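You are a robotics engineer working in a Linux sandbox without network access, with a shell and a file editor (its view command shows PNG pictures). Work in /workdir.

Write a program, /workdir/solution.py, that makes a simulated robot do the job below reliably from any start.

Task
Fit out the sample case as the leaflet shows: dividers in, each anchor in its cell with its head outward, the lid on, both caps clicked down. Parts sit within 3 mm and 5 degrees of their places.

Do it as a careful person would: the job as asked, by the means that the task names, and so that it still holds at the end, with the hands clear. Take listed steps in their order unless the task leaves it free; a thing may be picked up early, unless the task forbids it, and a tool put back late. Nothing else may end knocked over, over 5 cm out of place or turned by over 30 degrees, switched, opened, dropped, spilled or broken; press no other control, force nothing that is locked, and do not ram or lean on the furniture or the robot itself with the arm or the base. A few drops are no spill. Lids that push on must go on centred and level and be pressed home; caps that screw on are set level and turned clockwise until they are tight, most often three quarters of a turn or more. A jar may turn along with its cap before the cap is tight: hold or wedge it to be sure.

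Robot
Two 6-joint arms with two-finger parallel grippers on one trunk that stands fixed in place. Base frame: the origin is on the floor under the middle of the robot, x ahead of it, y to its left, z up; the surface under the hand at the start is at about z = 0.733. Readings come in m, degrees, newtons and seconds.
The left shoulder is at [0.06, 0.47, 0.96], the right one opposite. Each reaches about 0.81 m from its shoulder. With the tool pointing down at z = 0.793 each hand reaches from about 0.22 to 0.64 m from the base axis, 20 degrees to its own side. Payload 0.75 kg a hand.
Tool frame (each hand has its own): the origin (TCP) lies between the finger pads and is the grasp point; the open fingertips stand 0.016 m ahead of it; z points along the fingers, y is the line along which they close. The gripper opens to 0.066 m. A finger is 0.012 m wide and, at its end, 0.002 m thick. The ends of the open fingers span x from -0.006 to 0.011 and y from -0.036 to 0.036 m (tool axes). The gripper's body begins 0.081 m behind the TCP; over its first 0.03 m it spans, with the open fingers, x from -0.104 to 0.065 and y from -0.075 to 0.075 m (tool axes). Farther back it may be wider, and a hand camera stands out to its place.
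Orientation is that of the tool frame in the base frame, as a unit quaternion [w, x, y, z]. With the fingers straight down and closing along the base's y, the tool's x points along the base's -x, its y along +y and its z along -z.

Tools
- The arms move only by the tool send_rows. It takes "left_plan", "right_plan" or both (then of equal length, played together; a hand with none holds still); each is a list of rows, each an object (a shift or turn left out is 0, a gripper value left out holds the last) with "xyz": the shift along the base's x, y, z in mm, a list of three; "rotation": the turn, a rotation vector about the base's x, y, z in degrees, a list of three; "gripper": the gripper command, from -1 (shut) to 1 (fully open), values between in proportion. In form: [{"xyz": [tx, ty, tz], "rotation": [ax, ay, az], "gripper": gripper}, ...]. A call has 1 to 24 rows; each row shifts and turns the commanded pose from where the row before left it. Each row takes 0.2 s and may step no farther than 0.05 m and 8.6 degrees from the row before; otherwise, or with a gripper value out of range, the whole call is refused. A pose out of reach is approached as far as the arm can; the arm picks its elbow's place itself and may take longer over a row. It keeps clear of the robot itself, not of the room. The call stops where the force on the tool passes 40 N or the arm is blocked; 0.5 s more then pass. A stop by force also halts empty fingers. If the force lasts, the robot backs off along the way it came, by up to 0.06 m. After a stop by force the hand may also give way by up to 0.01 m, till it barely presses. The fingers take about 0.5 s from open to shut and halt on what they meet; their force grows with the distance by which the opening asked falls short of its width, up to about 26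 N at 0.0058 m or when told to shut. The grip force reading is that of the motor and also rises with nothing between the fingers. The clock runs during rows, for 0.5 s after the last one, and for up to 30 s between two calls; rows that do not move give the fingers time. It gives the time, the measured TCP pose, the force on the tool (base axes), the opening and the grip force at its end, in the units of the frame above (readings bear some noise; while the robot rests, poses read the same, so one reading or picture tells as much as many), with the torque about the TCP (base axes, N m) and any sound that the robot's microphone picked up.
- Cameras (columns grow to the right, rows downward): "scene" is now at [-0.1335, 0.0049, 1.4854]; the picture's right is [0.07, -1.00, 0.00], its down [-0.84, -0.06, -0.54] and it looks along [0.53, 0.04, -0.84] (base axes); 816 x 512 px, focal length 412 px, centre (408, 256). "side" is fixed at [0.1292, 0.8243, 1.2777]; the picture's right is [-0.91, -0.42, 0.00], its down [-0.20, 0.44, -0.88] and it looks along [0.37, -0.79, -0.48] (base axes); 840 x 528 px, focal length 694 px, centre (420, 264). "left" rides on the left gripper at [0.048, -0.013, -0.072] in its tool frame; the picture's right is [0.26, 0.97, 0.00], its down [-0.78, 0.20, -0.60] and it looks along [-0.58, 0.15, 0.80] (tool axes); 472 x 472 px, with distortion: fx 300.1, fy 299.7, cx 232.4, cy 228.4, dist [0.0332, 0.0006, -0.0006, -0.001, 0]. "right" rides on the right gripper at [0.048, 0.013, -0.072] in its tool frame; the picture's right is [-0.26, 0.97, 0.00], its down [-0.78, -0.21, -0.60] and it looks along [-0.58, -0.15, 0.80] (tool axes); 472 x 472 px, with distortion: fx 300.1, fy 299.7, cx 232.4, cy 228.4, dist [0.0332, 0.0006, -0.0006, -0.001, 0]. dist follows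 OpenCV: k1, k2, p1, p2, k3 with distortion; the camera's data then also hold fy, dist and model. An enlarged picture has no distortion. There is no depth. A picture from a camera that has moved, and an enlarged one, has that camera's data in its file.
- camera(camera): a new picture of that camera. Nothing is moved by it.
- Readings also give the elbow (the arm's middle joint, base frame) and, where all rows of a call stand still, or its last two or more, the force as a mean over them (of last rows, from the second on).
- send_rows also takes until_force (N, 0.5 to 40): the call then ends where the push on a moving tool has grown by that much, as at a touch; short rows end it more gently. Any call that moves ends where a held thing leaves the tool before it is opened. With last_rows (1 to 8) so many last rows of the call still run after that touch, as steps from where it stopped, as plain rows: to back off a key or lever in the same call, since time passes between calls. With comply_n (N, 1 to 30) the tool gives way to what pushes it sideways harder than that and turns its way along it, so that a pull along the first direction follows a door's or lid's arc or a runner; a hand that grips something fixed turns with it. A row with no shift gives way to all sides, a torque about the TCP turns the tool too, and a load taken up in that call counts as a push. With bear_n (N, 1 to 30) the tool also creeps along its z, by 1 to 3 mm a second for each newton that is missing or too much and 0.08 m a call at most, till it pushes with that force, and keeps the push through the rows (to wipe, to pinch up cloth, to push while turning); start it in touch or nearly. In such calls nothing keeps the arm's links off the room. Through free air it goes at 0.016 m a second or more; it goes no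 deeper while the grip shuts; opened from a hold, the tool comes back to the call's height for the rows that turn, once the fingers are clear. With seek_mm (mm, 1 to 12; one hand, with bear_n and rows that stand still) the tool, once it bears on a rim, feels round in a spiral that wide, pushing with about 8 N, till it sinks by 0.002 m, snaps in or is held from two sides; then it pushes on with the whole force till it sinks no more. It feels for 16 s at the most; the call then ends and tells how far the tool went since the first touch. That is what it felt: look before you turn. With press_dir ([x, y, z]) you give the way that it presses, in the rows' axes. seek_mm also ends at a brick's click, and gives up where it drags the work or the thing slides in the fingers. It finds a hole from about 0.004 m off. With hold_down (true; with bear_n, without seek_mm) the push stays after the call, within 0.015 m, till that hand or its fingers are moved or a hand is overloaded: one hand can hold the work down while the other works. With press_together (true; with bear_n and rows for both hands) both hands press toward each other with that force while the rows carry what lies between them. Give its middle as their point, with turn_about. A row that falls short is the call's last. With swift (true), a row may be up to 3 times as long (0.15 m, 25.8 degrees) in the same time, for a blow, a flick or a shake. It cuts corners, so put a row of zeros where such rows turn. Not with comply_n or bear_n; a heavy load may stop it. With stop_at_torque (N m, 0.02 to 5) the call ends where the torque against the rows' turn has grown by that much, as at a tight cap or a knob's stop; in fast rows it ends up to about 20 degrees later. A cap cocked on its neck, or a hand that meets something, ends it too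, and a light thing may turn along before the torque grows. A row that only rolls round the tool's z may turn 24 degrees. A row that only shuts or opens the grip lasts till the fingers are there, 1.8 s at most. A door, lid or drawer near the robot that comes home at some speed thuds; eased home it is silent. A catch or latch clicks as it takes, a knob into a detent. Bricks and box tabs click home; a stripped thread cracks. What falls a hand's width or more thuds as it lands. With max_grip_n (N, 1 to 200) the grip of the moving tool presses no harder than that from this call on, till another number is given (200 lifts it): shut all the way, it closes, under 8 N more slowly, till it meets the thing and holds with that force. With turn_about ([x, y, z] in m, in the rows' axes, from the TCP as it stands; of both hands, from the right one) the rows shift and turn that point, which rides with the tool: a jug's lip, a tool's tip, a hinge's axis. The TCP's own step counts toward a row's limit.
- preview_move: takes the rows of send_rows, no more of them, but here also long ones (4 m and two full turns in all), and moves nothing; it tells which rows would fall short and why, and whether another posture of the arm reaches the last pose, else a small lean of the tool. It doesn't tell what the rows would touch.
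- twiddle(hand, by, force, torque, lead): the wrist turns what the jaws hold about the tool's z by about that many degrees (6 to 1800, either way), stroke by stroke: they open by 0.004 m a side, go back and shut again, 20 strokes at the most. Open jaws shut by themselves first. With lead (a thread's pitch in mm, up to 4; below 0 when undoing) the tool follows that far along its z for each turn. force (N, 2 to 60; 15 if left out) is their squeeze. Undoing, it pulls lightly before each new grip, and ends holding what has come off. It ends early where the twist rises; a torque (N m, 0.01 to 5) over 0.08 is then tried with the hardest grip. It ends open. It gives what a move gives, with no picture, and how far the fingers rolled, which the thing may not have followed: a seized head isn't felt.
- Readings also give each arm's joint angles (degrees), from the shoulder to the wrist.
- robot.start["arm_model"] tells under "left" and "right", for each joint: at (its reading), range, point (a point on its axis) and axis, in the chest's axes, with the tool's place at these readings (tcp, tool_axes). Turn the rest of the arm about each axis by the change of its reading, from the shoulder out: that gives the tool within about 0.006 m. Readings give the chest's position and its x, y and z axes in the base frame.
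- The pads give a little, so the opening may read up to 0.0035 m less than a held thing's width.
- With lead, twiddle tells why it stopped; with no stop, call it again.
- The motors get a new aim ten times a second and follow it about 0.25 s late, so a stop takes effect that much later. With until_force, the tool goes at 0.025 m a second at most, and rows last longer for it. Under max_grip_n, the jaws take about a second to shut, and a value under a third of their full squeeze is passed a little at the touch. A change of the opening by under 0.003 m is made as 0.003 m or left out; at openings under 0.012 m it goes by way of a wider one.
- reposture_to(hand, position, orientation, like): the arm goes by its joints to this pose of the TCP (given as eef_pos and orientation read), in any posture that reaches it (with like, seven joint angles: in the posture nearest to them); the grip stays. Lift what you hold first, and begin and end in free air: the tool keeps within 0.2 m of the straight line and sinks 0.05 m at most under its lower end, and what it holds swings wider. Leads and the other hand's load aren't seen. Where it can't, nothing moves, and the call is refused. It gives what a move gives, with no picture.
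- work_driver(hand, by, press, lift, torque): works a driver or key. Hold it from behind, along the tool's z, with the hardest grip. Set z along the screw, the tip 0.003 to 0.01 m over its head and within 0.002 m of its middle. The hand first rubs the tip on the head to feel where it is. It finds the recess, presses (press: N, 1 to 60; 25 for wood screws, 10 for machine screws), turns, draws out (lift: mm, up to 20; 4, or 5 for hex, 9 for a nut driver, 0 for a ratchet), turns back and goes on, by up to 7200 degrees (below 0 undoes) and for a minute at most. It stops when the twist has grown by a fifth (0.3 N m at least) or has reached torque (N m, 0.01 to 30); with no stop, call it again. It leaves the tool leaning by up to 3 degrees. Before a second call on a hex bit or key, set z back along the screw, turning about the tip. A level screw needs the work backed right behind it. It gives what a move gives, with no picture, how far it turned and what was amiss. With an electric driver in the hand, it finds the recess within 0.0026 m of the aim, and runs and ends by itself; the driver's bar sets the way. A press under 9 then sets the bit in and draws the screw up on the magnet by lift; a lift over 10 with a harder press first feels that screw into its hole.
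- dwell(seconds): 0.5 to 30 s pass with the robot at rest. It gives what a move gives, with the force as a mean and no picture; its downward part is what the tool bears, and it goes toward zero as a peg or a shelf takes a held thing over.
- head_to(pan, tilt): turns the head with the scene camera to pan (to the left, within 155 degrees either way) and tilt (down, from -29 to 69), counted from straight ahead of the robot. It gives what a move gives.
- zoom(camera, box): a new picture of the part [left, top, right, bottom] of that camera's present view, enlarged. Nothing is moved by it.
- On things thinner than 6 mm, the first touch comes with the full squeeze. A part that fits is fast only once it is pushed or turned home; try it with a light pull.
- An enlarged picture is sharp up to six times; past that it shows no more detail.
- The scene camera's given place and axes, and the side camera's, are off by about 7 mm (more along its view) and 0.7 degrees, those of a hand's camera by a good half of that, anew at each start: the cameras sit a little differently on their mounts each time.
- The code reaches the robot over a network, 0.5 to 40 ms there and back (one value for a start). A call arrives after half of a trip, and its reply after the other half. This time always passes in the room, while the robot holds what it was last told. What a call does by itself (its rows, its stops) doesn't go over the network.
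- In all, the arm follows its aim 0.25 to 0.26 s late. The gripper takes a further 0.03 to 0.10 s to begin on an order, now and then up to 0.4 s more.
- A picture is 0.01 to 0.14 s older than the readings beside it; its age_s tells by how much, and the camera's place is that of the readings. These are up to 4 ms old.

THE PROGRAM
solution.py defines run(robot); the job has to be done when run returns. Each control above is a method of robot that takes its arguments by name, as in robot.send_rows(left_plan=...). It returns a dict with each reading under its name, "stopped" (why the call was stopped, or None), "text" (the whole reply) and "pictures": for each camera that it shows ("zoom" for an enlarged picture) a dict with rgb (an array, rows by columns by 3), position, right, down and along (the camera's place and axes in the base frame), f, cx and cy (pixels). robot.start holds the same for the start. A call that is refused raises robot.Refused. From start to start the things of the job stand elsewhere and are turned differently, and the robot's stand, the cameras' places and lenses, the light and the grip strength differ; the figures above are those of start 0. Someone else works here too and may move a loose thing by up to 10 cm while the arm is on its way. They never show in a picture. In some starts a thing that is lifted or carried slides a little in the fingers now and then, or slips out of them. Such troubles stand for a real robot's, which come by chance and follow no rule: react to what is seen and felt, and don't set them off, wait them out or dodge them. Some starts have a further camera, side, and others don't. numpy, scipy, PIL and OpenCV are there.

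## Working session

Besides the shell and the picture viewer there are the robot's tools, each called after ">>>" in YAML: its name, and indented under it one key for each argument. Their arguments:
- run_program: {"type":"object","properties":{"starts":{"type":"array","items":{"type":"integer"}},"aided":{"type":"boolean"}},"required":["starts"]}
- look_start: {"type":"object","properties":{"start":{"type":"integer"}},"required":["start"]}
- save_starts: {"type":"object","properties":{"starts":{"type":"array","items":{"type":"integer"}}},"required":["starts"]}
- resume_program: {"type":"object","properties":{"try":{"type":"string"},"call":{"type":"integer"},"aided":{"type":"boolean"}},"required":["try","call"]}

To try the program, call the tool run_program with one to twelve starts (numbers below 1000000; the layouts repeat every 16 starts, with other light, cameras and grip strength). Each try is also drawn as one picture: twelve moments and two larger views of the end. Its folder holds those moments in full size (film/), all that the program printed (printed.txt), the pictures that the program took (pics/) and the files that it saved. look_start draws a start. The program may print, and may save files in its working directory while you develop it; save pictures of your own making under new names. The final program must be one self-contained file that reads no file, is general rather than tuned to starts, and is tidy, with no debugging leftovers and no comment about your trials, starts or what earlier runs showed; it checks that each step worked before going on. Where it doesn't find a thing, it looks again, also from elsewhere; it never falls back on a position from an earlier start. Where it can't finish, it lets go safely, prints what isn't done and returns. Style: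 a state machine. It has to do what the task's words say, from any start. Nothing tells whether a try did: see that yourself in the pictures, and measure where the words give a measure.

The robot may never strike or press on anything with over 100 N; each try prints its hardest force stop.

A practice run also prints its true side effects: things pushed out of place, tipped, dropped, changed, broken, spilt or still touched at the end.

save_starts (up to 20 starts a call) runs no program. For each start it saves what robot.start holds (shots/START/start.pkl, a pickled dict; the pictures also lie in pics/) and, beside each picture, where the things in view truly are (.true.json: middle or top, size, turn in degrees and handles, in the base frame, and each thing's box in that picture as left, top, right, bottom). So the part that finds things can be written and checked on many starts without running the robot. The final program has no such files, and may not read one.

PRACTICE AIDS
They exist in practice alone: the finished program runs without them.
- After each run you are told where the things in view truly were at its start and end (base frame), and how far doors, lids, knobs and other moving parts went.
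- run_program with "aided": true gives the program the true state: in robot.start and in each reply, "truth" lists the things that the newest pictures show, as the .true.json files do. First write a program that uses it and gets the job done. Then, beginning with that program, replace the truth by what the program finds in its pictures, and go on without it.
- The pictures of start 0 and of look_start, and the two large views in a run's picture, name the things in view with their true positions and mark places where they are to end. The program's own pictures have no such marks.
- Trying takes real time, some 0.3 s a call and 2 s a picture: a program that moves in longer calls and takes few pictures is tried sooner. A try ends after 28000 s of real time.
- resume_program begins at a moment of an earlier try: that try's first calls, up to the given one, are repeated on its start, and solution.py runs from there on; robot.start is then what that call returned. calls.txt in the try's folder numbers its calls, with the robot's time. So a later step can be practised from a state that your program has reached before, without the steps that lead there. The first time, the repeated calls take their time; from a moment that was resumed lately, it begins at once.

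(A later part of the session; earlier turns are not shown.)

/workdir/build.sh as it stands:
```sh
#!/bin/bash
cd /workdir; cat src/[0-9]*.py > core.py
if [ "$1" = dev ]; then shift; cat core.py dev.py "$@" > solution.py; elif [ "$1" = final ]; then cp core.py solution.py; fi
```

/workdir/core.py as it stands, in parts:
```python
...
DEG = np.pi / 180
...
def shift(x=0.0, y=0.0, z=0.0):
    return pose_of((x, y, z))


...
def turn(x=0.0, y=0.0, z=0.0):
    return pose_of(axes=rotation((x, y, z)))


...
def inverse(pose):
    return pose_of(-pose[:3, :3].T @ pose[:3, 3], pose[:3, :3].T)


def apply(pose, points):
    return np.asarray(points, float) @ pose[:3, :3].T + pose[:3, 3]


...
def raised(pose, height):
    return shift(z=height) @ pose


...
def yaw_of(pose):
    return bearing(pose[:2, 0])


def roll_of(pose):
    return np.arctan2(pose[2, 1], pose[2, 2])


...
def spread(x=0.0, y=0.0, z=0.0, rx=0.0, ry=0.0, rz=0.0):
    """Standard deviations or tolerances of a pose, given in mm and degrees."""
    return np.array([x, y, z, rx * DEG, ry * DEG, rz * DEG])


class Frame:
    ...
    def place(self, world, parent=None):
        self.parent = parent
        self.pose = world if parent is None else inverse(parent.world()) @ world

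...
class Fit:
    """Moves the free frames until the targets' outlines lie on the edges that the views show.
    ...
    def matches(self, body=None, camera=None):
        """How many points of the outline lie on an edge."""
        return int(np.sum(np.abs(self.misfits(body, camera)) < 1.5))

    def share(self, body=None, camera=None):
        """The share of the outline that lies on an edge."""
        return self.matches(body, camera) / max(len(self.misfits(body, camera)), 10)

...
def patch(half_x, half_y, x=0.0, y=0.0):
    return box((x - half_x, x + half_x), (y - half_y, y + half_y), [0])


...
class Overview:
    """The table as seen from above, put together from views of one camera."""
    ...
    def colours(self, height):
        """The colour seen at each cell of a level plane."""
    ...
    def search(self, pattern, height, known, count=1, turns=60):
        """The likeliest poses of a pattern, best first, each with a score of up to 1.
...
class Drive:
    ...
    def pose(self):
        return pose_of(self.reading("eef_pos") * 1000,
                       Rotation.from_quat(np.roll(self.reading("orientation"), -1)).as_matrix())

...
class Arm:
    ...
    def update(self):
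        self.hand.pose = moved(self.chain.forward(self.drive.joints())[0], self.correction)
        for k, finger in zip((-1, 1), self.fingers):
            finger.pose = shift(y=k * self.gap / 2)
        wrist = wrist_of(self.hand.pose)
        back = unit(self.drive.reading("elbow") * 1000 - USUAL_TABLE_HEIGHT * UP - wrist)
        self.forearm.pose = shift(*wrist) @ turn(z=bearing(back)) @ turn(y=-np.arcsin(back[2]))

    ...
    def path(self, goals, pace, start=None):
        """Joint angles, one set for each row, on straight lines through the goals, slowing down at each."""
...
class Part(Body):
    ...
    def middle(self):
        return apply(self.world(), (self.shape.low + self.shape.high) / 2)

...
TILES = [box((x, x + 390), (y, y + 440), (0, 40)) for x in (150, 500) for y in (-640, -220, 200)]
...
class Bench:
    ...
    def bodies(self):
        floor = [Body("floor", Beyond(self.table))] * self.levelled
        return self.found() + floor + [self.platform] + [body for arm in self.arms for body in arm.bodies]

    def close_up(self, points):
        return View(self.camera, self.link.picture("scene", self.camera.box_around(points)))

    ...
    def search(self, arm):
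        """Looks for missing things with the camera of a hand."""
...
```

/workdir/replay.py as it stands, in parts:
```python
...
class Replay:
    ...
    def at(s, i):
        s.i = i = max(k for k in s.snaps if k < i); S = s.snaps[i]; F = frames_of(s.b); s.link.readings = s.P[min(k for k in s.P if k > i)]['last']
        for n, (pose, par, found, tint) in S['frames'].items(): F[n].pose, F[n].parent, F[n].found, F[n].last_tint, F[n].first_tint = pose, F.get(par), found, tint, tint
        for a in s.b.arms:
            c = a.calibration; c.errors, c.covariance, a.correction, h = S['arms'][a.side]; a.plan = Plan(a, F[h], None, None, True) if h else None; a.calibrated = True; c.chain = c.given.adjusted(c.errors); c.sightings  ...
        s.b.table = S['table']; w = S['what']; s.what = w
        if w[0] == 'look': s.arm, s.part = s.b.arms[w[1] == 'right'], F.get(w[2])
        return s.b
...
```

```bash
cd /workdir && cat src/40_overview.py; sed -n '/^class Fit/,$p' src/30_vision.py; cat replay.py
```

```text
# ------------------------------------------------------------------------------------- table overview

GRID_STEP, GRID_ORIGIN, GRID_SHAPE = 2.5, np.array([100.0, -720.0]), (330, 576)


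def cells_of(points):
    """The rows and columns of the table grid under the points."""
    cells = np.rint((np.asarray(points)[..., :2] - GRID_ORIGIN) / GRID_STEP).astype(int)
    return tuple(np.moveaxis(np.clip(cells, 0, np.array(GRID_SHAPE) - 1), -1, 0))


def paint(grid, points, value, origin=GRID_ORIGIN):
    """Fills the convex hull of the points, as seen from above."""
    corners = np.rint((points[:, 1::-1] - origin[::-1]) / GRID_STEP * 16).astype(np.int32)
    cv2.fillConvexPoly(grid, cv2.convexHull(corners), float(value), shift=4)


def grown(grid, distance):
    size = 2 * int(round(distance / GRID_STEP)) + 1
    return cv2.dilate(grid.astype(np.float32), cv2.getStructuringElement(cv2.MORPH_ELLIPSE, (size, size)))


def patch(half_x, half_y, x=0.0, y=0.0):
    return box((x - half_x, x + half_x), (y - half_y, y + half_y), [0])


class Beyond:
    """Stands in for the shape of what shows past the edges of the table, given by its cells."""

    pieces = []

    def __init__(self, table):
        self.table = table

    def hit(self, origin, rays):
        depth = origin[2] / np.maximum(-rays[:, 2], 1e-3)
        on_table = self.table[cells_of(origin + rays * depth[:, None])]
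        return np.where(on_table, np.inf, 2 * depth), np.full(len(rays), UNKNOWN)


class Overview:
    """The table as seen from above, put together from views of one camera."""

    def __init__(self, views, table=None):
        self.views, self.layers = views, {}
        self.table = self.find_table() if table is None else table

    def colours(self, height):
        """The colour seen at each cell of a level plane."""
        if height not in self.layers:
            places = np.dstack([np.dstack(np.indices(GRID_SHAPE)) * GRID_STEP + GRID_ORIGIN,
                                np.full(GRID_SHAPE, height)])
            tint = np.full(GRID_SHAPE + (3,), 9, np.float32)
            for view in self.views:
                pixels = view.project(places)
                seen = view.contains(pixels, 1)
                tint[seen] = view.tints(view.sample(pixels)[seen])
            distance = np.array([unlikeness(tint, PALETTE[colour]) + 2 * np.log(PALETTE[colour, 3:6].prod() / 3e-4)
                                 for colour in range(PAPER)])
            self.layers[height] = np.where(distance.min(axis=0) < 30, distance.argmin(axis=0), UNKNOWN)
        return self.layers[height]

    def find_table(self):
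        """The cells that lie on the table."""
        green = cv2.erode(np.uint8(self.colours(0) == TABLE), np.ones((5, 5), np.uint8))
        _, labels, stats, _ = cv2.connectedComponentsWithStats(green)
        cells = np.argwhere((labels > 0) & (stats[labels, cv2.CC_STAT_AREA] > 2000))
        grid = np.zeros(GRID_SHAPE, np.float32)
        if len(cells):
            paint(grid, cells * GRID_STEP + GRID_ORIGIN, 1)
        return grid > 0

    def covered(self, bodies, height):
        """The cells of a level plane at which the bodies are seen."""
        grid, eye = np.zeros(GRID_SHAPE, np.float32), self.views[0].camera.world()[:3, 3]
        for body in bodies:
            pose = body.world()
            for piece in body.shape.pieces:
                rays = apply(pose, piece) - eye
                if rays[:, 2].max() < 0:
                    paint(grid, eye + rays * (height - eye[2]) / np.minimum(rays[:, 2:], -20), 1)
        return grown(grid, 3) > 0

    def search(self, pattern, height, known, count=1, turns=60):
        """The likeliest poses of a pattern, best first, each with a score of up to 1.

        The pattern lists colours and patches: these colours are on these patches and not around them.
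        """
        free = ~self.covered(known, height)
        evidence = [(np.isin(self.colours(height), colours) & free).astype(np.float32) for colours, _ in pattern]
        radius = max(np.linalg.norm(np.vstack(patches), axis=1).max() for _, patches in pattern)
        half = int(radius / GRID_STEP) + 8
        best, best_yaw = np.zeros(GRID_SHAPE, np.float32), np.zeros(GRID_SHAPE)
        for yaw in np.arange(turns * len(pattern)) * np.pi / turns:
            score = 0
            for seen, (_, patches) in zip(evidence, pattern):
                inside = np.zeros((2 * half + 1,) * 2, np.float32)
                for corners in patches:
                    paint(inside, apply(turn(z=yaw), corners), 1, np.full(2, -half * GRID_STEP))
                around = grown(inside, 16) - grown(inside, 7)
                score = score + cv2.filter2D(seen, -1, inside / inside.sum() - around / around.sum()) / len(pattern)
            best_yaw[score > best] = yaw
            best = np.maximum(best, score)
        found, best = [], best * self.table
        while len(found) < count and best.max() > 0.15:
            cell = np.unravel_index(best.argmax(), GRID_SHAPE)
            pose = shift(*(np.array(cell) * GRID_STEP + GRID_ORIGIN)) @ turn(z=best_yaw[cell])
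            found.append((pose, float(best[cell])))
            size = np.abs(np.vstack([corners for _, patches in pattern for corners in patches])).max(axis=0)
            paint(best, apply(pose, patch(size[0] + 14, size[1] + 12)), 0)
        return found

class Fit:
    """Moves the free frames until the targets' outlines lie on the edges that the views show.

    free gives for each such frame how far it may be off, as standard deviations in its level axes.
    bodies are all that may be in the pictures. reach is how far off an edge is sought, in mm at the target.
    """

    def __init__(self, views, targets, bodies, free, reach):
        self.frames = list(free)
        self.before = [frame.pose for frame in self.frames]
        self.stiffness = block_diag(*[frame.level_axes().T @ np.diag(1 / np.maximum(free[frame], 1e-5) ** 2)
                                      @ frame.level_axes() for frame in self.frames])
        self.information = self.stiffness
        reaches = [reach]
        while reaches[-1] > 1.6:
            reaches.append(reaches[-1] / 3)
        for stage, distance in enumerate(reaches):
            outlines = (Outline(view, body, bodies, np.clip(distance * view.scale_at(body), 4, 70))
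                        for view in views for body in targets)
            self.outlines = [outline for outline in outlines if outline.count >= 4]
            if stage == 0 and reach > 2:
                self.step(0.3, [outline.common_shift() for outline in self.outlines])
            for width in (0.4, 0.25, 0.15, 0.1):
                self.step(width)

    def step(self, width, expected=None):
        local = [difference(inverse(before) @ frame.pose, np.eye(4)) for frame, before in zip(self.frames, self.before)]
        matrix, vector = self.stiffness.copy(), -self.stiffness @ np.concatenate(local)
        for i, outline in enumerate(self.outlines):
            misfits, weights, rows = outline.equations(self.frames, max(1.2, width * outline.reach),
                                                       0.0 if expected is None else expected[i])
            matrix += rows.T @ (rows * weights[:, None])
            vector += rows.T @ (weights * misfits)
        self.information = matrix
        for frame, change in zip(self.frames, np.linalg.solve(matrix, vector).reshape(-1, 6)):
            frame.pose = frame.pose @ moved(np.eye(4), change)

    def misfits(self, body=None, camera=None):
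        return np.concatenate([np.zeros(0)] + [o.misfit for o in self.outlines
                                               if body in (None, o.body) and camera in (None, o.view.camera)])

    def matches(self, body=None, camera=None):
        """How many points of the outline lie on an edge."""
        return int(np.sum(np.abs(self.misfits(body, camera)) < 1.5))

    def share(self, body=None, camera=None):
        """The share of the outline that lies on an edge."""
        return self.matches(body, camera) / max(len(self.misfits(body, camera)), 10)

    def covariance(self, frame):
        at = 6 * self.frames.index(frame)
        return np.linalg.inv(self.information)[at:at + 6, at:at + 6]

    def undo(self):
        for frame, pose in zip(self.frames, self.before):
            frame.pose = pose


"""Replay(run).at(i): bench as it was before the look whose last picture is log entry i"""
from core import *; import core, data, pickle, copy
exec(open('/workdir/dev.py').read().split('def tpose')[0]); exec('def frames_of' + open('/workdir/dev.py').read().split('def frames_of')[1].split('def snap')[0])
class Replay:
    class Refused(Exception): pass
    def __init__(s, run):
        s.log, P = data.load(run); s.P = {o['i']: o for o in P}; s.start = dict(s.log[0][2]); s.start['pictures'] = {c: dict(p, rgb=np.zeros(p['shape'])) for c, p in s.start['pictures'].items()}
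        s.snaps = {i: o['snap'][-1] for i, (n, k, o) in enumerate(s.log) if 'snap' in o}; s.i = 0
        s.link = Link(s); s.b = b = Bench(s.link, [Arm(s.link, k) for k in ('left', 'right')])
    def head_to(s, **k): return s.start
    def zoom(s, camera, box):
        s.i = min(i for i in s.P if i > s.i and s.P[i]['cam'] == camera); return dict(pictures={'zoom': data.pic(s.P[s.i])})
    def at(s, i):
        s.i = i = max(k for k in s.snaps if k < i); S = s.snaps[i]; F = frames_of(s.b); s.link.readings = s.P[min(k for k in s.P if k > i)]['last']
        for n, (pose, par, found, tint) in S['frames'].items(): F[n].pose, F[n].parent, F[n].found, F[n].last_tint, F[n].first_tint = pose, F.get(par), found, tint, tint
        for a in s.b.arms:
            c = a.calibration; c.errors, c.covariance, a.correction, h = S['arms'][a.side]; a.plan = Plan(a, F[h], None, None, True) if h else None; a.calibrated = True; c.chain = c.given.adjusted(c.errors); c.sightings = []
        s.b.table = S['table']; w = S['what']; s.what = w
        if w[0] == 'look': s.arm, s.part = s.b.arms[w[1] == 'right'], F.get(w[2])
        return s.b
    def look(s, i): s.at(i); return s.b.look(s.arm, s.part, *s.what[3], **s.what[4])
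```

```bash
cd /workdir && sed -n 40,151p src/10_head.py | grep -v '^$'; sed -n '/def strain/,/^$/p;/def stretch/,/^$/p' src/50_chain.py; grep -n MAX_JOINT src/50_chain.py; cat mkres.py; cat tmp/common.py; cat tmp/x1.py; cat tmp/x2.py
```

```text
def turn(x=0.0, y=0.0, z=0.0):
    return pose_of(axes=rotation((x, y, z)))
def rotvec(axes):
    return Rotation.from_matrix(axes[:3, :3]).as_rotvec()
def inverse(pose):
    return pose_of(-pose[:3, :3].T @ pose[:3, 3], pose[:3, :3].T)
def apply(pose, points):
    return np.asarray(points, float) @ pose[:3, :3].T + pose[:3, 3]
def difference(goal, pose):
    """The shift and the turn, both in the outer axes, that take pose to goal."""
    return np.r_[goal[:3, 3] - pose[:3, 3], rotvec(goal[:3, :3] @ pose[:3, :3].T)]
def moved(pose, step):
    """The counterpart of difference: moved(pose, difference(goal, pose)) is goal."""
    return pose_of(pose[:3, 3] + step[:3], rotation(step[3:]) @ pose[:3, :3])
def raised(pose, height):
    return shift(z=height) @ pose
def backed(hand, height):
    """A hand's pose, raised by way of the gap between its fingers, so that neither sweeps through what lies there."""
    way = UP - hand[:3, 1] * hand[2, 1]
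    return shift(*way * height / way[2]) @ hand
def bearing(vector):
    return np.arctan2(vector[1], vector[0])
def yaw_of(pose):
    return bearing(pose[:2, 0])
def roll_of(pose):
    return np.arctan2(pose[2, 1], pose[2, 2])
def flat(pose):
    """The pose, let down level onto the table."""
    return shift(*pose[:2, 3]) @ turn(z=yaw_of(pose))
def wrap(angle):
    return (angle + np.pi) % (2 * np.pi) - np.pi
def norm(vector):
    return float(np.linalg.norm(vector))
def unit(vector):
    return np.asarray(vector, float) / max(norm(vector), 1e-12)
def first(entry):
    return entry[0]
def spread(x=0.0, y=0.0, z=0.0, rx=0.0, ry=0.0, rz=0.0):
    """Standard deviations or tolerances of a pose, given in mm and degrees."""
    return np.array([x, y, z, rx * DEG, ry * DEG, rz * DEG])
class Frame:
    """A pose that is counted from a parent frame, or from the table if it has none."""
    def __init__(self, pose=None, parent=None):
        self.pose = np.eye(4) if pose is None else pose
        self.parent = parent
    def world(self):
        return self.pose if self.parent is None else self.parent.world() @ self.pose
    def place(self, world, parent=None):
        self.parent = parent
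        self.pose = world if parent is None else inverse(parent.world()) @ world
    @contextlib.contextmanager
    def imagined_at(self, world):
        pose, parent = self.pose, self.parent
        self.place(world)
        yield
        self.pose, self.parent = pose, parent
    def level_axes(self):
        """Takes a small shift and turn in the frame's own axes to a step, as nudge takes it."""
        world = self.world()
        axes = (turn(z=-yaw_of(world)) @ world)[:3, :3]
        return block_diag(axes, np.linalg.inv(np.column_stack([[1, 0, 0], axes[1], axes[2]])))
    def nudge(self, step):
        """Shifts the frame ahead, to its left and straight up, and changes its roll, pitch and yaw."""
        world = self.world()
        level = turn(z=yaw_of(world))[:3, :3]
        self.place(moved(world, np.r_[level @ step[:3], level @ [0, *step[4:]]]) @ turn(x=step[3]), self.parent)
    def lineage(self):
        return [self] + ([] if self.parent is None else self.parent.lineage())
    def stretch(self, pose):
        """How far the wrist is from the shoulder."""
        return norm(wrist_of(pose) - self.shoulder)

    def strain(self, pose):
        """0 for a pose that the arm takes with ease, 1 at the bounds of what it should be asked."""
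        if self.stretch(pose) > 601:
            return 1 + (self.stretch(pose) - 590) / 30
        joints = self.solve(pose)
        room = np.minimum(joints - self.limits[:, 0], self.limits[:, 1] - joints) / DEG
        return max(0.0, (self.stretch(pose) - 520) / 70, 1 + (JOINT_MARGINS - room).max() / 12,
                   (74 - joints[2] / DEG) / 40, (abs(joints[3]) / DEG - 65) / 20, (28 - joints[4] / DEG) / 14)

6:MAX_JOINT_ANGLE = 172 * DEG
"""mkres.py RUN_startN call -> tmp/res.py with begin(rb), which restores the job as it was at that call (needs a snap there)"""
import pickle,sys,base64,zlib
log=pickle.load(open(f'runs/{sys.argv[1]}/log.pkl','rb')); i=int(sys.argv[2])
S=log[i][2]['snap'][-1]; st={k:log[0][2][k] for k in ('arm_model','chest position','chest axes','pictures')}
open('tmp/res.py','w').write('''
import base64,zlib
_S,_ST=_pk.loads(zlib.decompress(base64.b64decode(%r)))
def begin(rb):
    rb.start=dict(rb.start,**_ST); rb.start['pictures']={c:dict(p,rgb=np.zeros(p['shape'])) for c,p in _ST['pictures'].items()}; rb.log[0]=('start',{},rb.strip(rb.start))
    Job(rb); F=frames_of(B)
    for n,(pose,par,found,tint) in _S['frames'].items():
        F[n].pose,F[n].parent=pose,F.get(par)
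        if found is not None: F[n].found=found
        if tint is not None: F[n].last_tint=F[n].first_tint=tint
    for a in B.arms:
        c=a.calibration; c.errors,c.covariance,a.correction,h=_S['arms'][a.side]; a.calibrated=True; c.chain=c.given.adjusted(c.errors); a.update()
        for p in hand_poses(a,CALIBRATION_VIEWS+SEARCH_VIEWS)+[a.park_pose()]:
            q=c.chain.solve(p); c.sightings.append((q,c.chain.forward(q)[0],np.linalg.inv(np.diag(c.NOISE**2))))
    B.table=_S['table']; B.levelled=B.label_seen=True
'''%base64.b64encode(zlib.compress(pickle.dumps((S,st)))))

def _look(s,f,arm,part=None):
    say('look',arm.side[0],part.name if part else '',*['%.2f'%v for v in [f.share(p,c) for p in (None,part) for c in (arm.camera,s.camera,s.arms[arm is s.arms[0]].camera)]],'dh',(difference(arm.hand.pose,s._h)/U).round(1),*(('grip',(difference(arm.grip.pose,PINCH)/U).round(1)) if arm.held else ())); overlay(f,'')
hook(Bench,'look',after=_look,before=lambda s,arm,part=None:setattr(s,'_h',arm.hand.pose))
if "QUIET" not in globals(): hook(Arm,"go",after=lambda s,r,*g,**k:say('  go',g[-1][:3,3].round(0),'miss',(difference(s.hand.pose,g[-1])/U).round(1)))
hook(Arm,'set_gap',after=lambda s,r,g:say('  gap',round(g,1),'->',round(s.gap,1),s.drive.reading('finger_force')))
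if "QUIET" not in globals(): hook(Arm,"press",after=lambda s,r,g,t:say("  pressed",g,t[:3,3],s.hand.pose[:3,3]))
hook(Worker,'sink',after=lambda s,r,p,*h:say('  sink',h,s.miss(p).round(1).ravel()))
def true_of(part):
    if not RB.truth: return
    C=tpose(RB.truth['wooden sample case']); C[2,3]=RB.truth['wooden sample case']['foot_top_z'][0]*1000
    T=RB.whites if 'long' in part.name else [RB.truth.get({'cross divider':'red cross divider'}.get(part.name,part.name))]
    if T[0] is None: return
    me=apply(inverse(B.case.world()),part.middle()); L=min((inverse(C)@tpose(t) for t in T),key=lambda L:norm(L[:3,3]-me))
    return min(((L[:3,3]-apply(s,(part.shape.low+part.shape.high)/2)).round(1) for s in part.seats),key=norm)
def seen_of(p): return min((p.miss(s) for s in p.seats),key=norm).round(1).ravel() if p.parent is B.case and p.found else None
hook(Worker,'seat',after=lambda s,r,p:say('SEATED',p.part.name,seen_of(p.part),'true',true_of(p.part),'roll %.0f'%(roll_of(p.part.world())/DEG)),before=lambda s,p:say('SEAT',p.part.name,p.arm.side,(np.arcsin(p.part.hand_at(p.grasp)[2,:2])/DEG).round(),'roll %.0f'%(roll_of(p.part.world())/DEG)))
hook(Worker,'set_aside',before=lambda s,p:say('ASIDE',p.part.name,p.arm.side,p.part.middle().round(),(np.arcsin(p.part.hand_at(p.grasp)[2,:2])/DEG).round(),p.target[:3,3].round(),'roll %.0f'%(roll_of(p.part.world())/DEG)),after=lambda s,r,p:say('LAID',p.part.name,(difference(inverse(p.target)@p.part.world(),np.eye(4))/U).round(1)))
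hook(Worker,'slide_case',before=lambda s,p:say('SLIDE',p.arm.side,p.grasp.pose[:3,3].round(),len(p.target),[(*t[:2,3].round().tolist(),round(yaw_of(t)/DEG)) for t in (p.target[0],p.target[-1])]))
for _n in ('roll_to_centre','push_outward'): hook(Worker,_n,before=lambda s,p:setattr(s,'_o',(p.part.off_centre().round(1),true_of(p.part))),after=lambda s,r,p:say('ROLLED',p.part.name,p.arm.side,p.grasp.gap,*s._o,'->',Anchor.off_centre(p.part).round(1),true_of(p.part)))
hook(Worker,'click_down',after=lambda s,r,p:say('CLICKED',p.part.name,p.arm.side,r,seen_of(p.part)))
hook(Bench,'survey',before=lambda s:snap(s,'survey'),after=lambda s,r:say('SURVEY missing',[p.name for p in s.parts if not p.known()],'case',s.case.pose[:2,3].round(),round(yaw_of(s.case.pose)/DEG),s.label_seen,RB.truth.get('wooden sample case',{}).get('yaw')))
def _insp(s,r,**k):
    A=[a for a in s.anchors if a.seated()]
    if A: say('INSPECT x',np.array([a.off_centre()[0] for a in A]).round(1),'y',np.array([a.off_centre()[1] for a in A]).round(1),'not seated',[p.name for p in s.kit if not p.seated()][:4],*[seen_of(p) for p in s.kit[-3:] if p.parent is s.case])
    if A and RB.truth: say('   TRUE x',np.array([true_of(a)[0] for a in A]),'y',np.array([true_of(a)[1] for a in A]))
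hook(Bench,'inspect',before=lambda s,**k:snap(s,'inspect'),after=_insp)
hook(Bench,'search',before=lambda s,a:snap(s,'search',a.side),after=lambda s,r,a:say('SEARCH',a.side,'missing',[p.name for p in s.parts if not p.known()]))
def _init(s,r,rb):
    global B,P,W,J
    J,B,P,W=s,s.bench,s.planner,s.worker
hook(Job,'__init__',after=_init)
hook(Job,'run',after=lambda s,r:say('RESULT undone',[p.name for p in s.undone()]))
def main(rb):
    begin(rb)
    J.checked={a:a.off_centre() for a in B.anchors}
    J.get_ready=J.survey
    J.run()
hook(Bench,'check_rack',after=lambda s,r,o:[say('RACK',d.name,d.found,(difference(inverse(s.rack.world()@d.slot)@d.world(),np.eye(4))/U).round(1)) for d in s.dividers if d.parent is None])
```

```bash
cd /workdir && grep -l "slipped out" runs/*/printed.txt | while read f; do echo "$f: $(grep -h 'slipped out' $f | cut -c1-110 | tr '\n' '|') => $(tail -3 $f | grep -h -E 'Not done|fitted out' | cut -c1-60)"; done; echo; ls runs | wc -l; grep -l -E "fitted out|Not done" runs/*/printed.txt | wc -l; cat dev.py | head -60
```

```text
251
156

# ------------------------------------------------------------------------------- development only
import pickle as _pk, time as _time, traceback as _tb, sys as _sys
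np.set_printoptions(precision=2, suppress=True, linewidth=220)
U = spread(1, 1, 1, 1, 1, 1)
class Log:
    def __init__(s, robot):
        s.r = robot; s.log = [('start', {}, s.strip(robot.start))]; s.start = robot.start; s.Refused = robot.Refused; s.last = robot.start; s.tag = ''; s.truth = {}; s.note(robot.start)
    def note(s, r):
        T = r.get('truth') or []
        for t in T:
            if 'white' not in t['name']: s.truth[t['name']] = t
        s.whites = [t for t in T if 'white' in t['name']] or getattr(s, 'whites', [])
    def strip(s, r):
        o = {k: v for k, v in r.items() if k != 'pictures'}
        o['pictures'] = {c: {**{k: v for k, v in p.items() if k != 'rgb'}, 'shape': p['rgb'].shape} for c, p in r.get('pictures', {}).items()}
        return o
    def __getattr__(s, n):
        def f(**k):
            t = _time.time()
            r = getattr(s.r, n)(**k)
            o = s.strip(r); o['wall'] = _time.time() - t; o['tag'] = s.tag
            s.log.append((n, k, o))
            if 'left_eef_pos' in r: s.last = r
            if r.get('pictures'): s.note(r)
            for l in r['text'].split('\n'):
                if 'sound' in l.lower() or 'heard' in l.lower(): say('   SOUND', l)
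            if r.get('stopped'): say('   STOPPED', r['stopped'])
            return r
        return f
    def save(s): _pk.dump(s.log, open('log.pkl', 'wb'))
def say(*a): print('%4d %4.0f' % (len(RB.log) - 1, RB.last['time']), *a)
def overlay(fit, name):
    ims = []
    for view in dict.fromkeys(o.view for o in fit.outlines):
        im = np.uint8(np.clip(view.rgb[..., ::-1] * 1.25, 0, 255)).copy()
        for o in fit.outlines:
            if o.view is view:
                for p, m in zip(view.project(apply(o.body.world(), o.points)), o.misfit):
                    cv2.circle(im, (int(p[0] * 8), int(p[1] * 8)), 6, (0, 255, 0) if abs(m) < 1.5 else (255, 0, 255), -1, cv2.LINE_AA, 3)
        ims.append(cv2.copyMakeBorder(im, 0, 512 - len(im), 0, 0, cv2.BORDER_CONSTANT))
    if ims: cv2.imwrite('o%04d%s.jpg' % (len(RB.log) - 1, name), np.hstack(ims), [cv2.IMWRITE_JPEG_QUALITY, 80])
def tpose(t): return shift(*np.array(t['centre']) * 1000) @ turn(z=t['yaw'] * DEG)
def hook(cls, name, after=None, before=None):
    real = getattr(cls, name)
    def f(self, *a, **k):
        if before: before(self, *a, **k)
        r = real(self, *a, **k)
        if after: after(self, r, *a, **k)
        return r
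    setattr(cls, name, f)
def compare(bench):
    if not RB.truth: return
    P = [(a, RB.truth[a.name]) for a in bench.anchors if a.found and a.name in RB.truth]
    A = np.array([a.world()[:2, 3] for a, t in P]) @ [1, 1j]; B = np.array([t['centre'][:2] for a, t in P]) @ [1000, 1000j]
    r = np.sum((A - A.mean()) * np.conj(B - B.mean())); r /= abs(r)
    say('vs truth: mm', np.abs(A - A.mean() - (B - B.mean()) * r).round(1), 'deg', np.array([wrap(yaw_of(a.world()) - np.angle(r) - t['yaw'] * DEG) / DEG for a, t in P]).round(0))
_real_run = globals().get('run')
def run(robot):
    global RB
```

```bash
cd /workdir && for f in runs/0[4-7]*/printed.txt; do s=$(grep -h -E '^Setback' $f | sort | uniq -c | sed 's/ *\([0-9]*\) Setback: the/\1/' | cut -c1-60 | tr '\n' '|'); if [ -n "$s" ]; then echo "$(echo $f | cut -d/ -f2): $s => $(grep -h -E 'Giving up|fitted out' $f | cut -c1-50)"; fi; done | cut -c1-230
```

```text
041_start136: 17 right camera does not see the fingers.| => Giving up: could not get past the setbacks with th
041_start137: 1 gold dome anchor is not where it was.| => The case is fitted out and closed.
041_start139: 1 gold hook anchor has rolled on.| => The case is fitted out and closed.
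041_start140: 1 silver dome anchor is not where it was.| => 
041_start141: 1 second cap is not where it was.| => The case is fitted out and closed.
041_start142: 1 silver hook anchor has rolled on.| => The case is fitted out and closed.
041_start143: 1 left arm stopped: stopped in row 2 (left hand): the force |1 silver hook anchor has rolled on.| => The case is fitted out and closed.
041_start146: 1 lid is not where it was.|1 second cap is not where it was.| => The case is fitted out and closed.
041_start147: 1 left hand is held back.| => The case is fitted out and closed.
047_start136: 1 silver hook anchor has rolled on.| => The case is fitted out and closed.
047_start140: 1 second cap is not where it was.| => The case is fitted out and closed.
047_start144:       8 Setback: no hand reaches the gold eye anchor.|1 silver dome anchor is not where it was.| => Giving up: could not set aside the gold eye anchor
047_start148: 1 first cap is not where it was.|1 gold hook anchor has rolled on.|1 left arm stopped: out of reach.|7 silver hook anchor is not where it was.| => Giving up: could not set aside the silver hook anc
047_start149: 1 first cap is not where it was.| => The case is fitted out and closed.
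047_start151: 1 right arm stopped: out of reach.|1 silver hook anchor has rolled on.| => The case is fitted out and closed.
047_start153: 1 silver hook anchor has rolled on.| => 
047_start154: 1 gold hook anchor has rolled on.|2 silver hook anchor has rolled on.| => The case is fitted out and closed.
047_start155: 1 gold hook anchor has rolled on.| => The case is fitted out and closed.
047_start157: 1 right arm stopped: stopped in row 5 (right hand): the held| => Giving up: could not find the long divider 3.
047_start162: 2 cross divider is not where it was.| => Giving up: could not find the cross divider.
051_start153: 4 first cap is not where it was.| => Giving up: could not put away the first cap.
053_start144: 1 first cap is not where it was.|1 gold hook anchor has rolled on.| => The case is fitted out and closed.
053_start162: 1 left arm stopped: out of reach.|1 lid is not where it was.| => The case is fitted out and closed.
053_start163: 1 silver hook anchor has rolled on.| => The case is fitted out and closed.
053_start164: 1 gold hook anchor has rolled on.| => The case is fitted out and closed.
053_start165: 1 second cap is not where it was.| => The case is fitted out and closed.
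053_start166: 1 first cap is not where it was.| => The case is fitted out and closed.
053_start167:       8 Setback: no hand reaches the cross divider.| => Giving up: could not set aside the cross divider.
053_start168: 1 second cap is not where it was.| => The case is fitted out and closed.
053_start171: 8 case is not where it was.| => Giving up: could not seat the lid.
056_start167: 5 right arm stopped: out of reach.| => 
056_start169: 1 case is not where it was.| => 
057_start167: 1 case is not where it was.|2 left hand does not come to rest at the silver countersunk | => 
057_start169: 1 gold hook anchor has rolled on.| => The case is fitted out and closed.
057_start172: 1 lid is not where it was.| => The case is fitted out and closed.
057_start173: 1 gold hook anchor has rolled on.| => 
057_start174: 2 silver hook anchor has rolled on.| => The case is fitted out and closed.
057_start176: 1 gold hook anchor has rolled on.| => The case is fitted out and closed.
057_start177: 1 gold hook anchor has rolled on.|1 left arm stopped: stopped in row 2 (left hand): the force |1 silver hook anchor has rolled on.| => The case is fitted out and closed.
057_start178: 1 gold hook anchor has rolled on.| => The case is fitted out and closed.
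057_start179: 1 case is not where it was.|1 gold hook anchor has rolled on.| => The case is fitted out and closed.
057_start180: 1 second cap is not where it was.|5 silver countersunk anchor is not where it was.| => The case is fitted out and closed.
058_start181: 1 first cap is not where it was.| => The case is fitted out and closed.
058_start182: 1 left arm stopped: out of reach.|1 silver hook anchor has rolled on.| => The case is fitted out and closed.
058_start183: 1 second cap is not where it was.| => The case is fitted out and closed.
058_start184: 1 gold hook anchor has rolled on.| => The case is fitted out and closed.
058_start185: 1 silver hook anchor has rolled on.| => The case is fitted out and closed.
058_start187: 1 silver hook anchor has rolled on.| => The case is fitted out and closed.
058_start189: 1 gold hook anchor has rolled on.| => The case is fitted out and closed.
058_start191: 10 silver eye anchor is not where it was.| => Giving up: could not set aside the silver eye anch
059_start194: 1 left hand is held back.| => The case is fitted out and closed.
059_start195: 17 left camera does not see what it should.| => Giving up: could not get past the setbacks with th
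059_start199: 2 silver hook anchor has rolled on.| => The case is fitted out and closed.
059_start202: 1 silver hook anchor has rolled on.| => The case is fitted out and closed.
059_start206: 1 case is not where it was.| => The case is fitted out and closed.
059_start208: 1 silver hook anchor has rolled on.| => The case is fitted out and closed.
065_start203: 1 gold hook anchor has rolled on.|1 silver hook anchor has rolled on.| => The case is fitted out and closed.
065_start212: 1 gold hook anchor has rolled on.|1 right arm stopped: stopped in row 5 (right hand): the forc| => 
065_start222: 1 silver hook anchor has rolled on.| => The case is fitted out and closed.
065_start224: 1 lid is not where it was.| => The case is fitted out and closed.
065_start5171: 1 gold hook anchor has rolled on.|2 left arm stopped: stopped in row 2 (left hand): the force |1 left arm stopped: stopped in row 6 (left hand): the force |1 silver hook anchor has rolled on.| => The case is fitted 
066_start301: 1 silver hook anchor has rolled on.| => The case is fitted out and closed.
066_start303: 1 silver hook anchor has rolled on.| => The case is fitted out and closed.
066_start304: 1 first cap is not where it was.| => The case is fitted out and closed.
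066_start306:       7 Setback: no hand reaches the gold countersunk anchor|1 gold countersunk anchor is not where it was.| => Giving up: could not set aside the gold countersun
066_start307:       8 Setback: no hand reaches the lid.|8 left hand is held back.|1 right arm stopped: stopped in row 14 (right hand): the hel| => Giving up: could not set aside the lid.
066_start309: 1 silver hook anchor has rolled on.| => The case is fitted out and closed.
066_start311: 3 gold hook anchor has rolled on.| => The case is fitted out and closed.
068_start312: 1 lid is not where it was.| => The case is fitted out and closed.
068_start313: 1 gold hook anchor has rolled on.|1 left arm can't take the pose for the silver countersunk an|2 left hand does not come to rest at the silver countersunk |1 left hand is held back.|8re is no place for the silver cou
068_start317: 1 case is not where it was.| => The case is fitted out and closed.
068_start319: 2 left arm can't take the pose for the gold countersunk anch|2 left hand does not come to rest at the gold countersunk an|3 left hand is held back.|1 second cap is not where it was.| => The case is fitted out and clo
068_start320: 1 gold hook anchor has rolled on.| => The case is fitted out and closed.
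068_start321: 1 silver hook anchor has rolled on.| => The case is fitted out and closed.
068_start322: 1 first cap is not where it was.|1 gold hook anchor has rolled on.|1 gold hook anchor is not where it was.| => The case is fitted out and closed.
068_start323: 4 left camera does not see what it should.| => Giving up: could not show the hands' cameras the c
069_start313: 1 silver countersunk anchor has been mistaken.| => The case is fitted out and closed.
069_start325: 1 gold hook anchor has rolled on.| => The case is fitted out and closed.
069_start332: 1 left arm stopped: stopped in row 2 (left hand): the force | => The case is fitted out and closed.
070_start340:       1 Setback: no hand reaches the gold countersunk anchor| => The case is fitted out and closed.
070_start341: 3 long divider 3 is not where it was.|1 right arm stopped: stopped in row 7 (right hand): the held| => Giving up: could not find the long divider 3.
070_start342: 1 case is not where it was.| => The case is fitted out and closed.
070_start347: 1 gold hook anchor is not where it was.| => The case is fitted out and closed.
070_start348: 1 silver hook anchor has rolled on.| => The case is fitted out and closed.
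070_start349: 1 gold hook anchor has rolled on.|1 silver hook anchor has rolled on.| => The case is fitted out and closed.
070_start351: 17 left arm stopped: out of reach.| => Giving up: could not get past the setbacks with th
072_start341: 1 long divider 3 is not where it was.|1 right arm stopped: stopped in row 7 (right hand): the held|3 right hand is held back.| => Giving up: could not find the long divider 3.
```

```bash
cd /workdir && cp -r src tmp/src_072 && cat > tmp/t90.py <<'EOF'
import sys; sys.path.insert(0,'/workdir')
from replay import *
import time
run=sys.argv[1]
R=Replay('runs/'+run)
sv=[i for i,s in R.snaps.items() if s['what'][0]=='survey']; print(sv)
i=int(sys.argv[2]) if len(sys.argv)>2 else sv[-1]
b=R.at(i+1); b.levelled=True
for a in b.arms: a.update()
print([ (d.name,d.found,d.parent and getattr(d.parent,'name','grip')) for d in b.dividers])
ov=Overview([b.close_up(t) for t in TILES], b.table)
T=[]
for k in range(i+1,i+8): T+= [t for t in R.log[k][2].get('truth',[]) if 'divider' in t['name'] or 'rack' in t['name']]
for t in {str(t['centre']):t for t in T}.values(): print({k:v for k,v in t.items() if k in('name','centre','yaw','size','foot_top_z','tilt')})
print('rack',b.rack.pose[:3,3],yaw_of(b.rack.pose)/DEG)
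d=[d for d in b.dividers if not d.found][0]
pat=[(d.shape.colours[:1],[patch(d.shape.high[0],13)])]
known=[x for x in b.bodies() if x not in (b.rack,b.case)]
t0=time.time()
for spot,sc in ov.search(pat,20,known,3,60):
    print('spot',spot[:2,3],yaw_of(spot)/DEG,sc)
    for k in (-1,1):
      for roll in (90,55,125):
        d.place(raised(spot,20)@turn(x=k*roll*DEG)@shift(z=-14.5))
        for reach in (12,12,4):
            fit=Fit(ov.views,[d],b.bodies()+[d],{d:spread(10,10,10,8,3,6)},reach)
        print('  ',k*roll,'%.2f'%fit.share(),fit.matches(),apply(inverse(b.rack.pose),d.middle()).round(1),'roll %.0f pitch %.1f yaw %.1f'%(roll_of(d.pose)/DEG,np.arcsin(d.pose[2,0])/DEG,yaw_of(d.pose)/DEG))
print(time.time()-t0)
EOF
./build.sh; ./py tmp/t90.py 072_start341 401; ls runs/047_start157 | head -5; ./py tmp/t90.py 047_start157 2>&1 | tail -32
```

```text
[8, 78, 184, 205, 254, 401, 451, 494, 545, 611]
[('cross divider', True, 'case'), ('long divider 1', True, 'case'), ('long divider 2', True, 'case'), ('long divider 3', False, None), ('long divider 4', True, 'rack')]
{'name': 'red cross divider', 'centre': [0.344, 0.041, 0.755], 'size': [0.182, 0.003, 0.029], 'yaw': 1.0, 'tilt': 0, 'foot_top_z': [0.74, 0.769]}
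{'name': 'white long divider', 'centre': [0.29, 0.04, 0.755], 'size': [0.224, 0.003, 0.029], 'yaw': -89.0, 'tilt': 0, 'foot_top_z': [0.74, 0.769]}
{'name': 'white long divider', 'centre': [0.326, 0.041, 0.755], 'size': [0.224, 0.003, 0.029], 'yaw': -89.0, 'tilt': 0, 'foot_top_z': [0.74, 0.769]}
{'name': 'white long divider', 'centre': [0.376, -0.303, 0.755], 'size': [0.224, 0.003, 0.029], 'yaw': -87.0, 'tilt': 90, 'foot_top_z': [0.753, 0.756]}
{'name': 'white long divider', 'centre': [0.415, -0.3, 0.758], 'size': [0.224, 0.003, 0.029], 'yaw': -87.0, 'tilt': 0, 'foot_top_z': [0.743, 0.772]}
rack [ 366.57 -303.67   -0.  ] -87.05626719040957
spot [ 380. -305.] 92.99999999999999 0.9845893979072571
   -90 0.79 258 [ 0.8 14.3 20.2] roll -90 pitch 0.3 yaw 93.0
   -55 0.80 262 [ 1.5 15.5 18.5] roll -90 pitch -0.1 yaw 92.8
   -125 0.80 262 [ 0.9 14.5 19.9] roll -90 pitch 0.2 yaw 92.9
   90 0.79 256 [ 0.9 14.5 20. ] roll 90 pitch 0.2 yaw 93.0
   55 0.80 217 [ 3.1 18.3 14.2] roll 89 pitch -0.8 yaw 92.2
   125 0.77 252 [-1.  11.3 24.8] roll 91 pitch 1.1 yaw 93.5
spot [855.  627.5] 0.0 0.4579693377017975
   -90 0.00 0 [-904.8  535.6   20. ] roll -90 pitch -0.0 yaw -0.1
   -55 0.01 1 [-906.1  535.5   21. ] roll -55 pitch 0.1 yaw 0.7
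   -125 0.00 0 [-904.9  535.6   20. ] roll -125 pitch 0.0 yaw 0.0
   90 0.00 0 [-905.   535.6   20.1] roll 90 pitch 0.0 yaw 0.0
   55 0.00 0 [-904.9  535.6   20. ] roll 55 pitch 0.0 yaw 0.0
   125 0.01 1 [-904.4  535.5   19.6] roll 125 pitch -0.1 yaw -0.3
spot [325.  627.5] 0.0 0.4336462616920471
   -90 0.00 0 [-932.1    6.3   20. ] roll -90 pitch -0.0 yaw -0.0
   -55 0.00 0 [-932.1    6.3   20. ] roll -55 pitch -0.0 yaw 0.0
   -125 0.00 0 [-932.1    6.3   20. ] roll -125 pitch 0.0 yaw 0.0
   90 0.00 0 [-932.1    6.3   20. ] roll 90 pitch 0.0 yaw -0.0
   55 0.00 0 [-932.1    6.3   20. ] roll 55 pitch 0.0 yaw 0.0
   125 0.00 0 [-932.1    6.3   20. ] roll 125 pitch 0.0 yaw 0.0
2.1354360580444336
calls.txt
film.png
log.pkl
o0040.jpg
o0044.jpg
[8, 74, 158, 223, 429, 480, 531, 582, 633]
[('cross divider', True, 'case'), ('long divider 1', True, 'case'), ('long divider 2', True, 'case'), ('long divider 3', False, None), ('long divider 4', True, 'rack')]
{'name': 'red cross divider', 'centre': [0.377, 0.02, 0.754], 'size': [0.182, 0.003, 0.029], 'yaw': -170.0, 'tilt': 0, 'foot_top_z': [0.739, 0.768]}
{'name': 'white long divider', 'centre': [0.324, 0.011, 0.754], 'size': [0.224, 0.003, 0.029], 'yaw': -80.0, 'tilt': 0, 'foot_top_z': [0.739, 0.768]}
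{'name': 'white long divider', 'centre': [0.359, 0.017, 0.754], 'size': [0.224, 0.003, 0.029], 'yaw': -80.0, 'tilt': 0, 'foot_top_z': [0.739, 0.768]}
{'name': 'white long divider', 'centre': [0.44, -0.293, 0.754], 'size': [0.224, 0.003, 0.029], 'yaw': -88.0, 'tilt': 90, 'foot_top_z': [0.752, 0.755]}
{'name': 'white long divider', 'centre': [0.481, -0.287, 0.757], 'size': [0.224, 0.003, 0.029], 'yaw': -87.0, 'tilt': 0, 'foot_top_z': [0.742, 0.771]}
rack [ 433.74 -290.47   -0.  ] -87.57925736026363
0.5980474948883057
```

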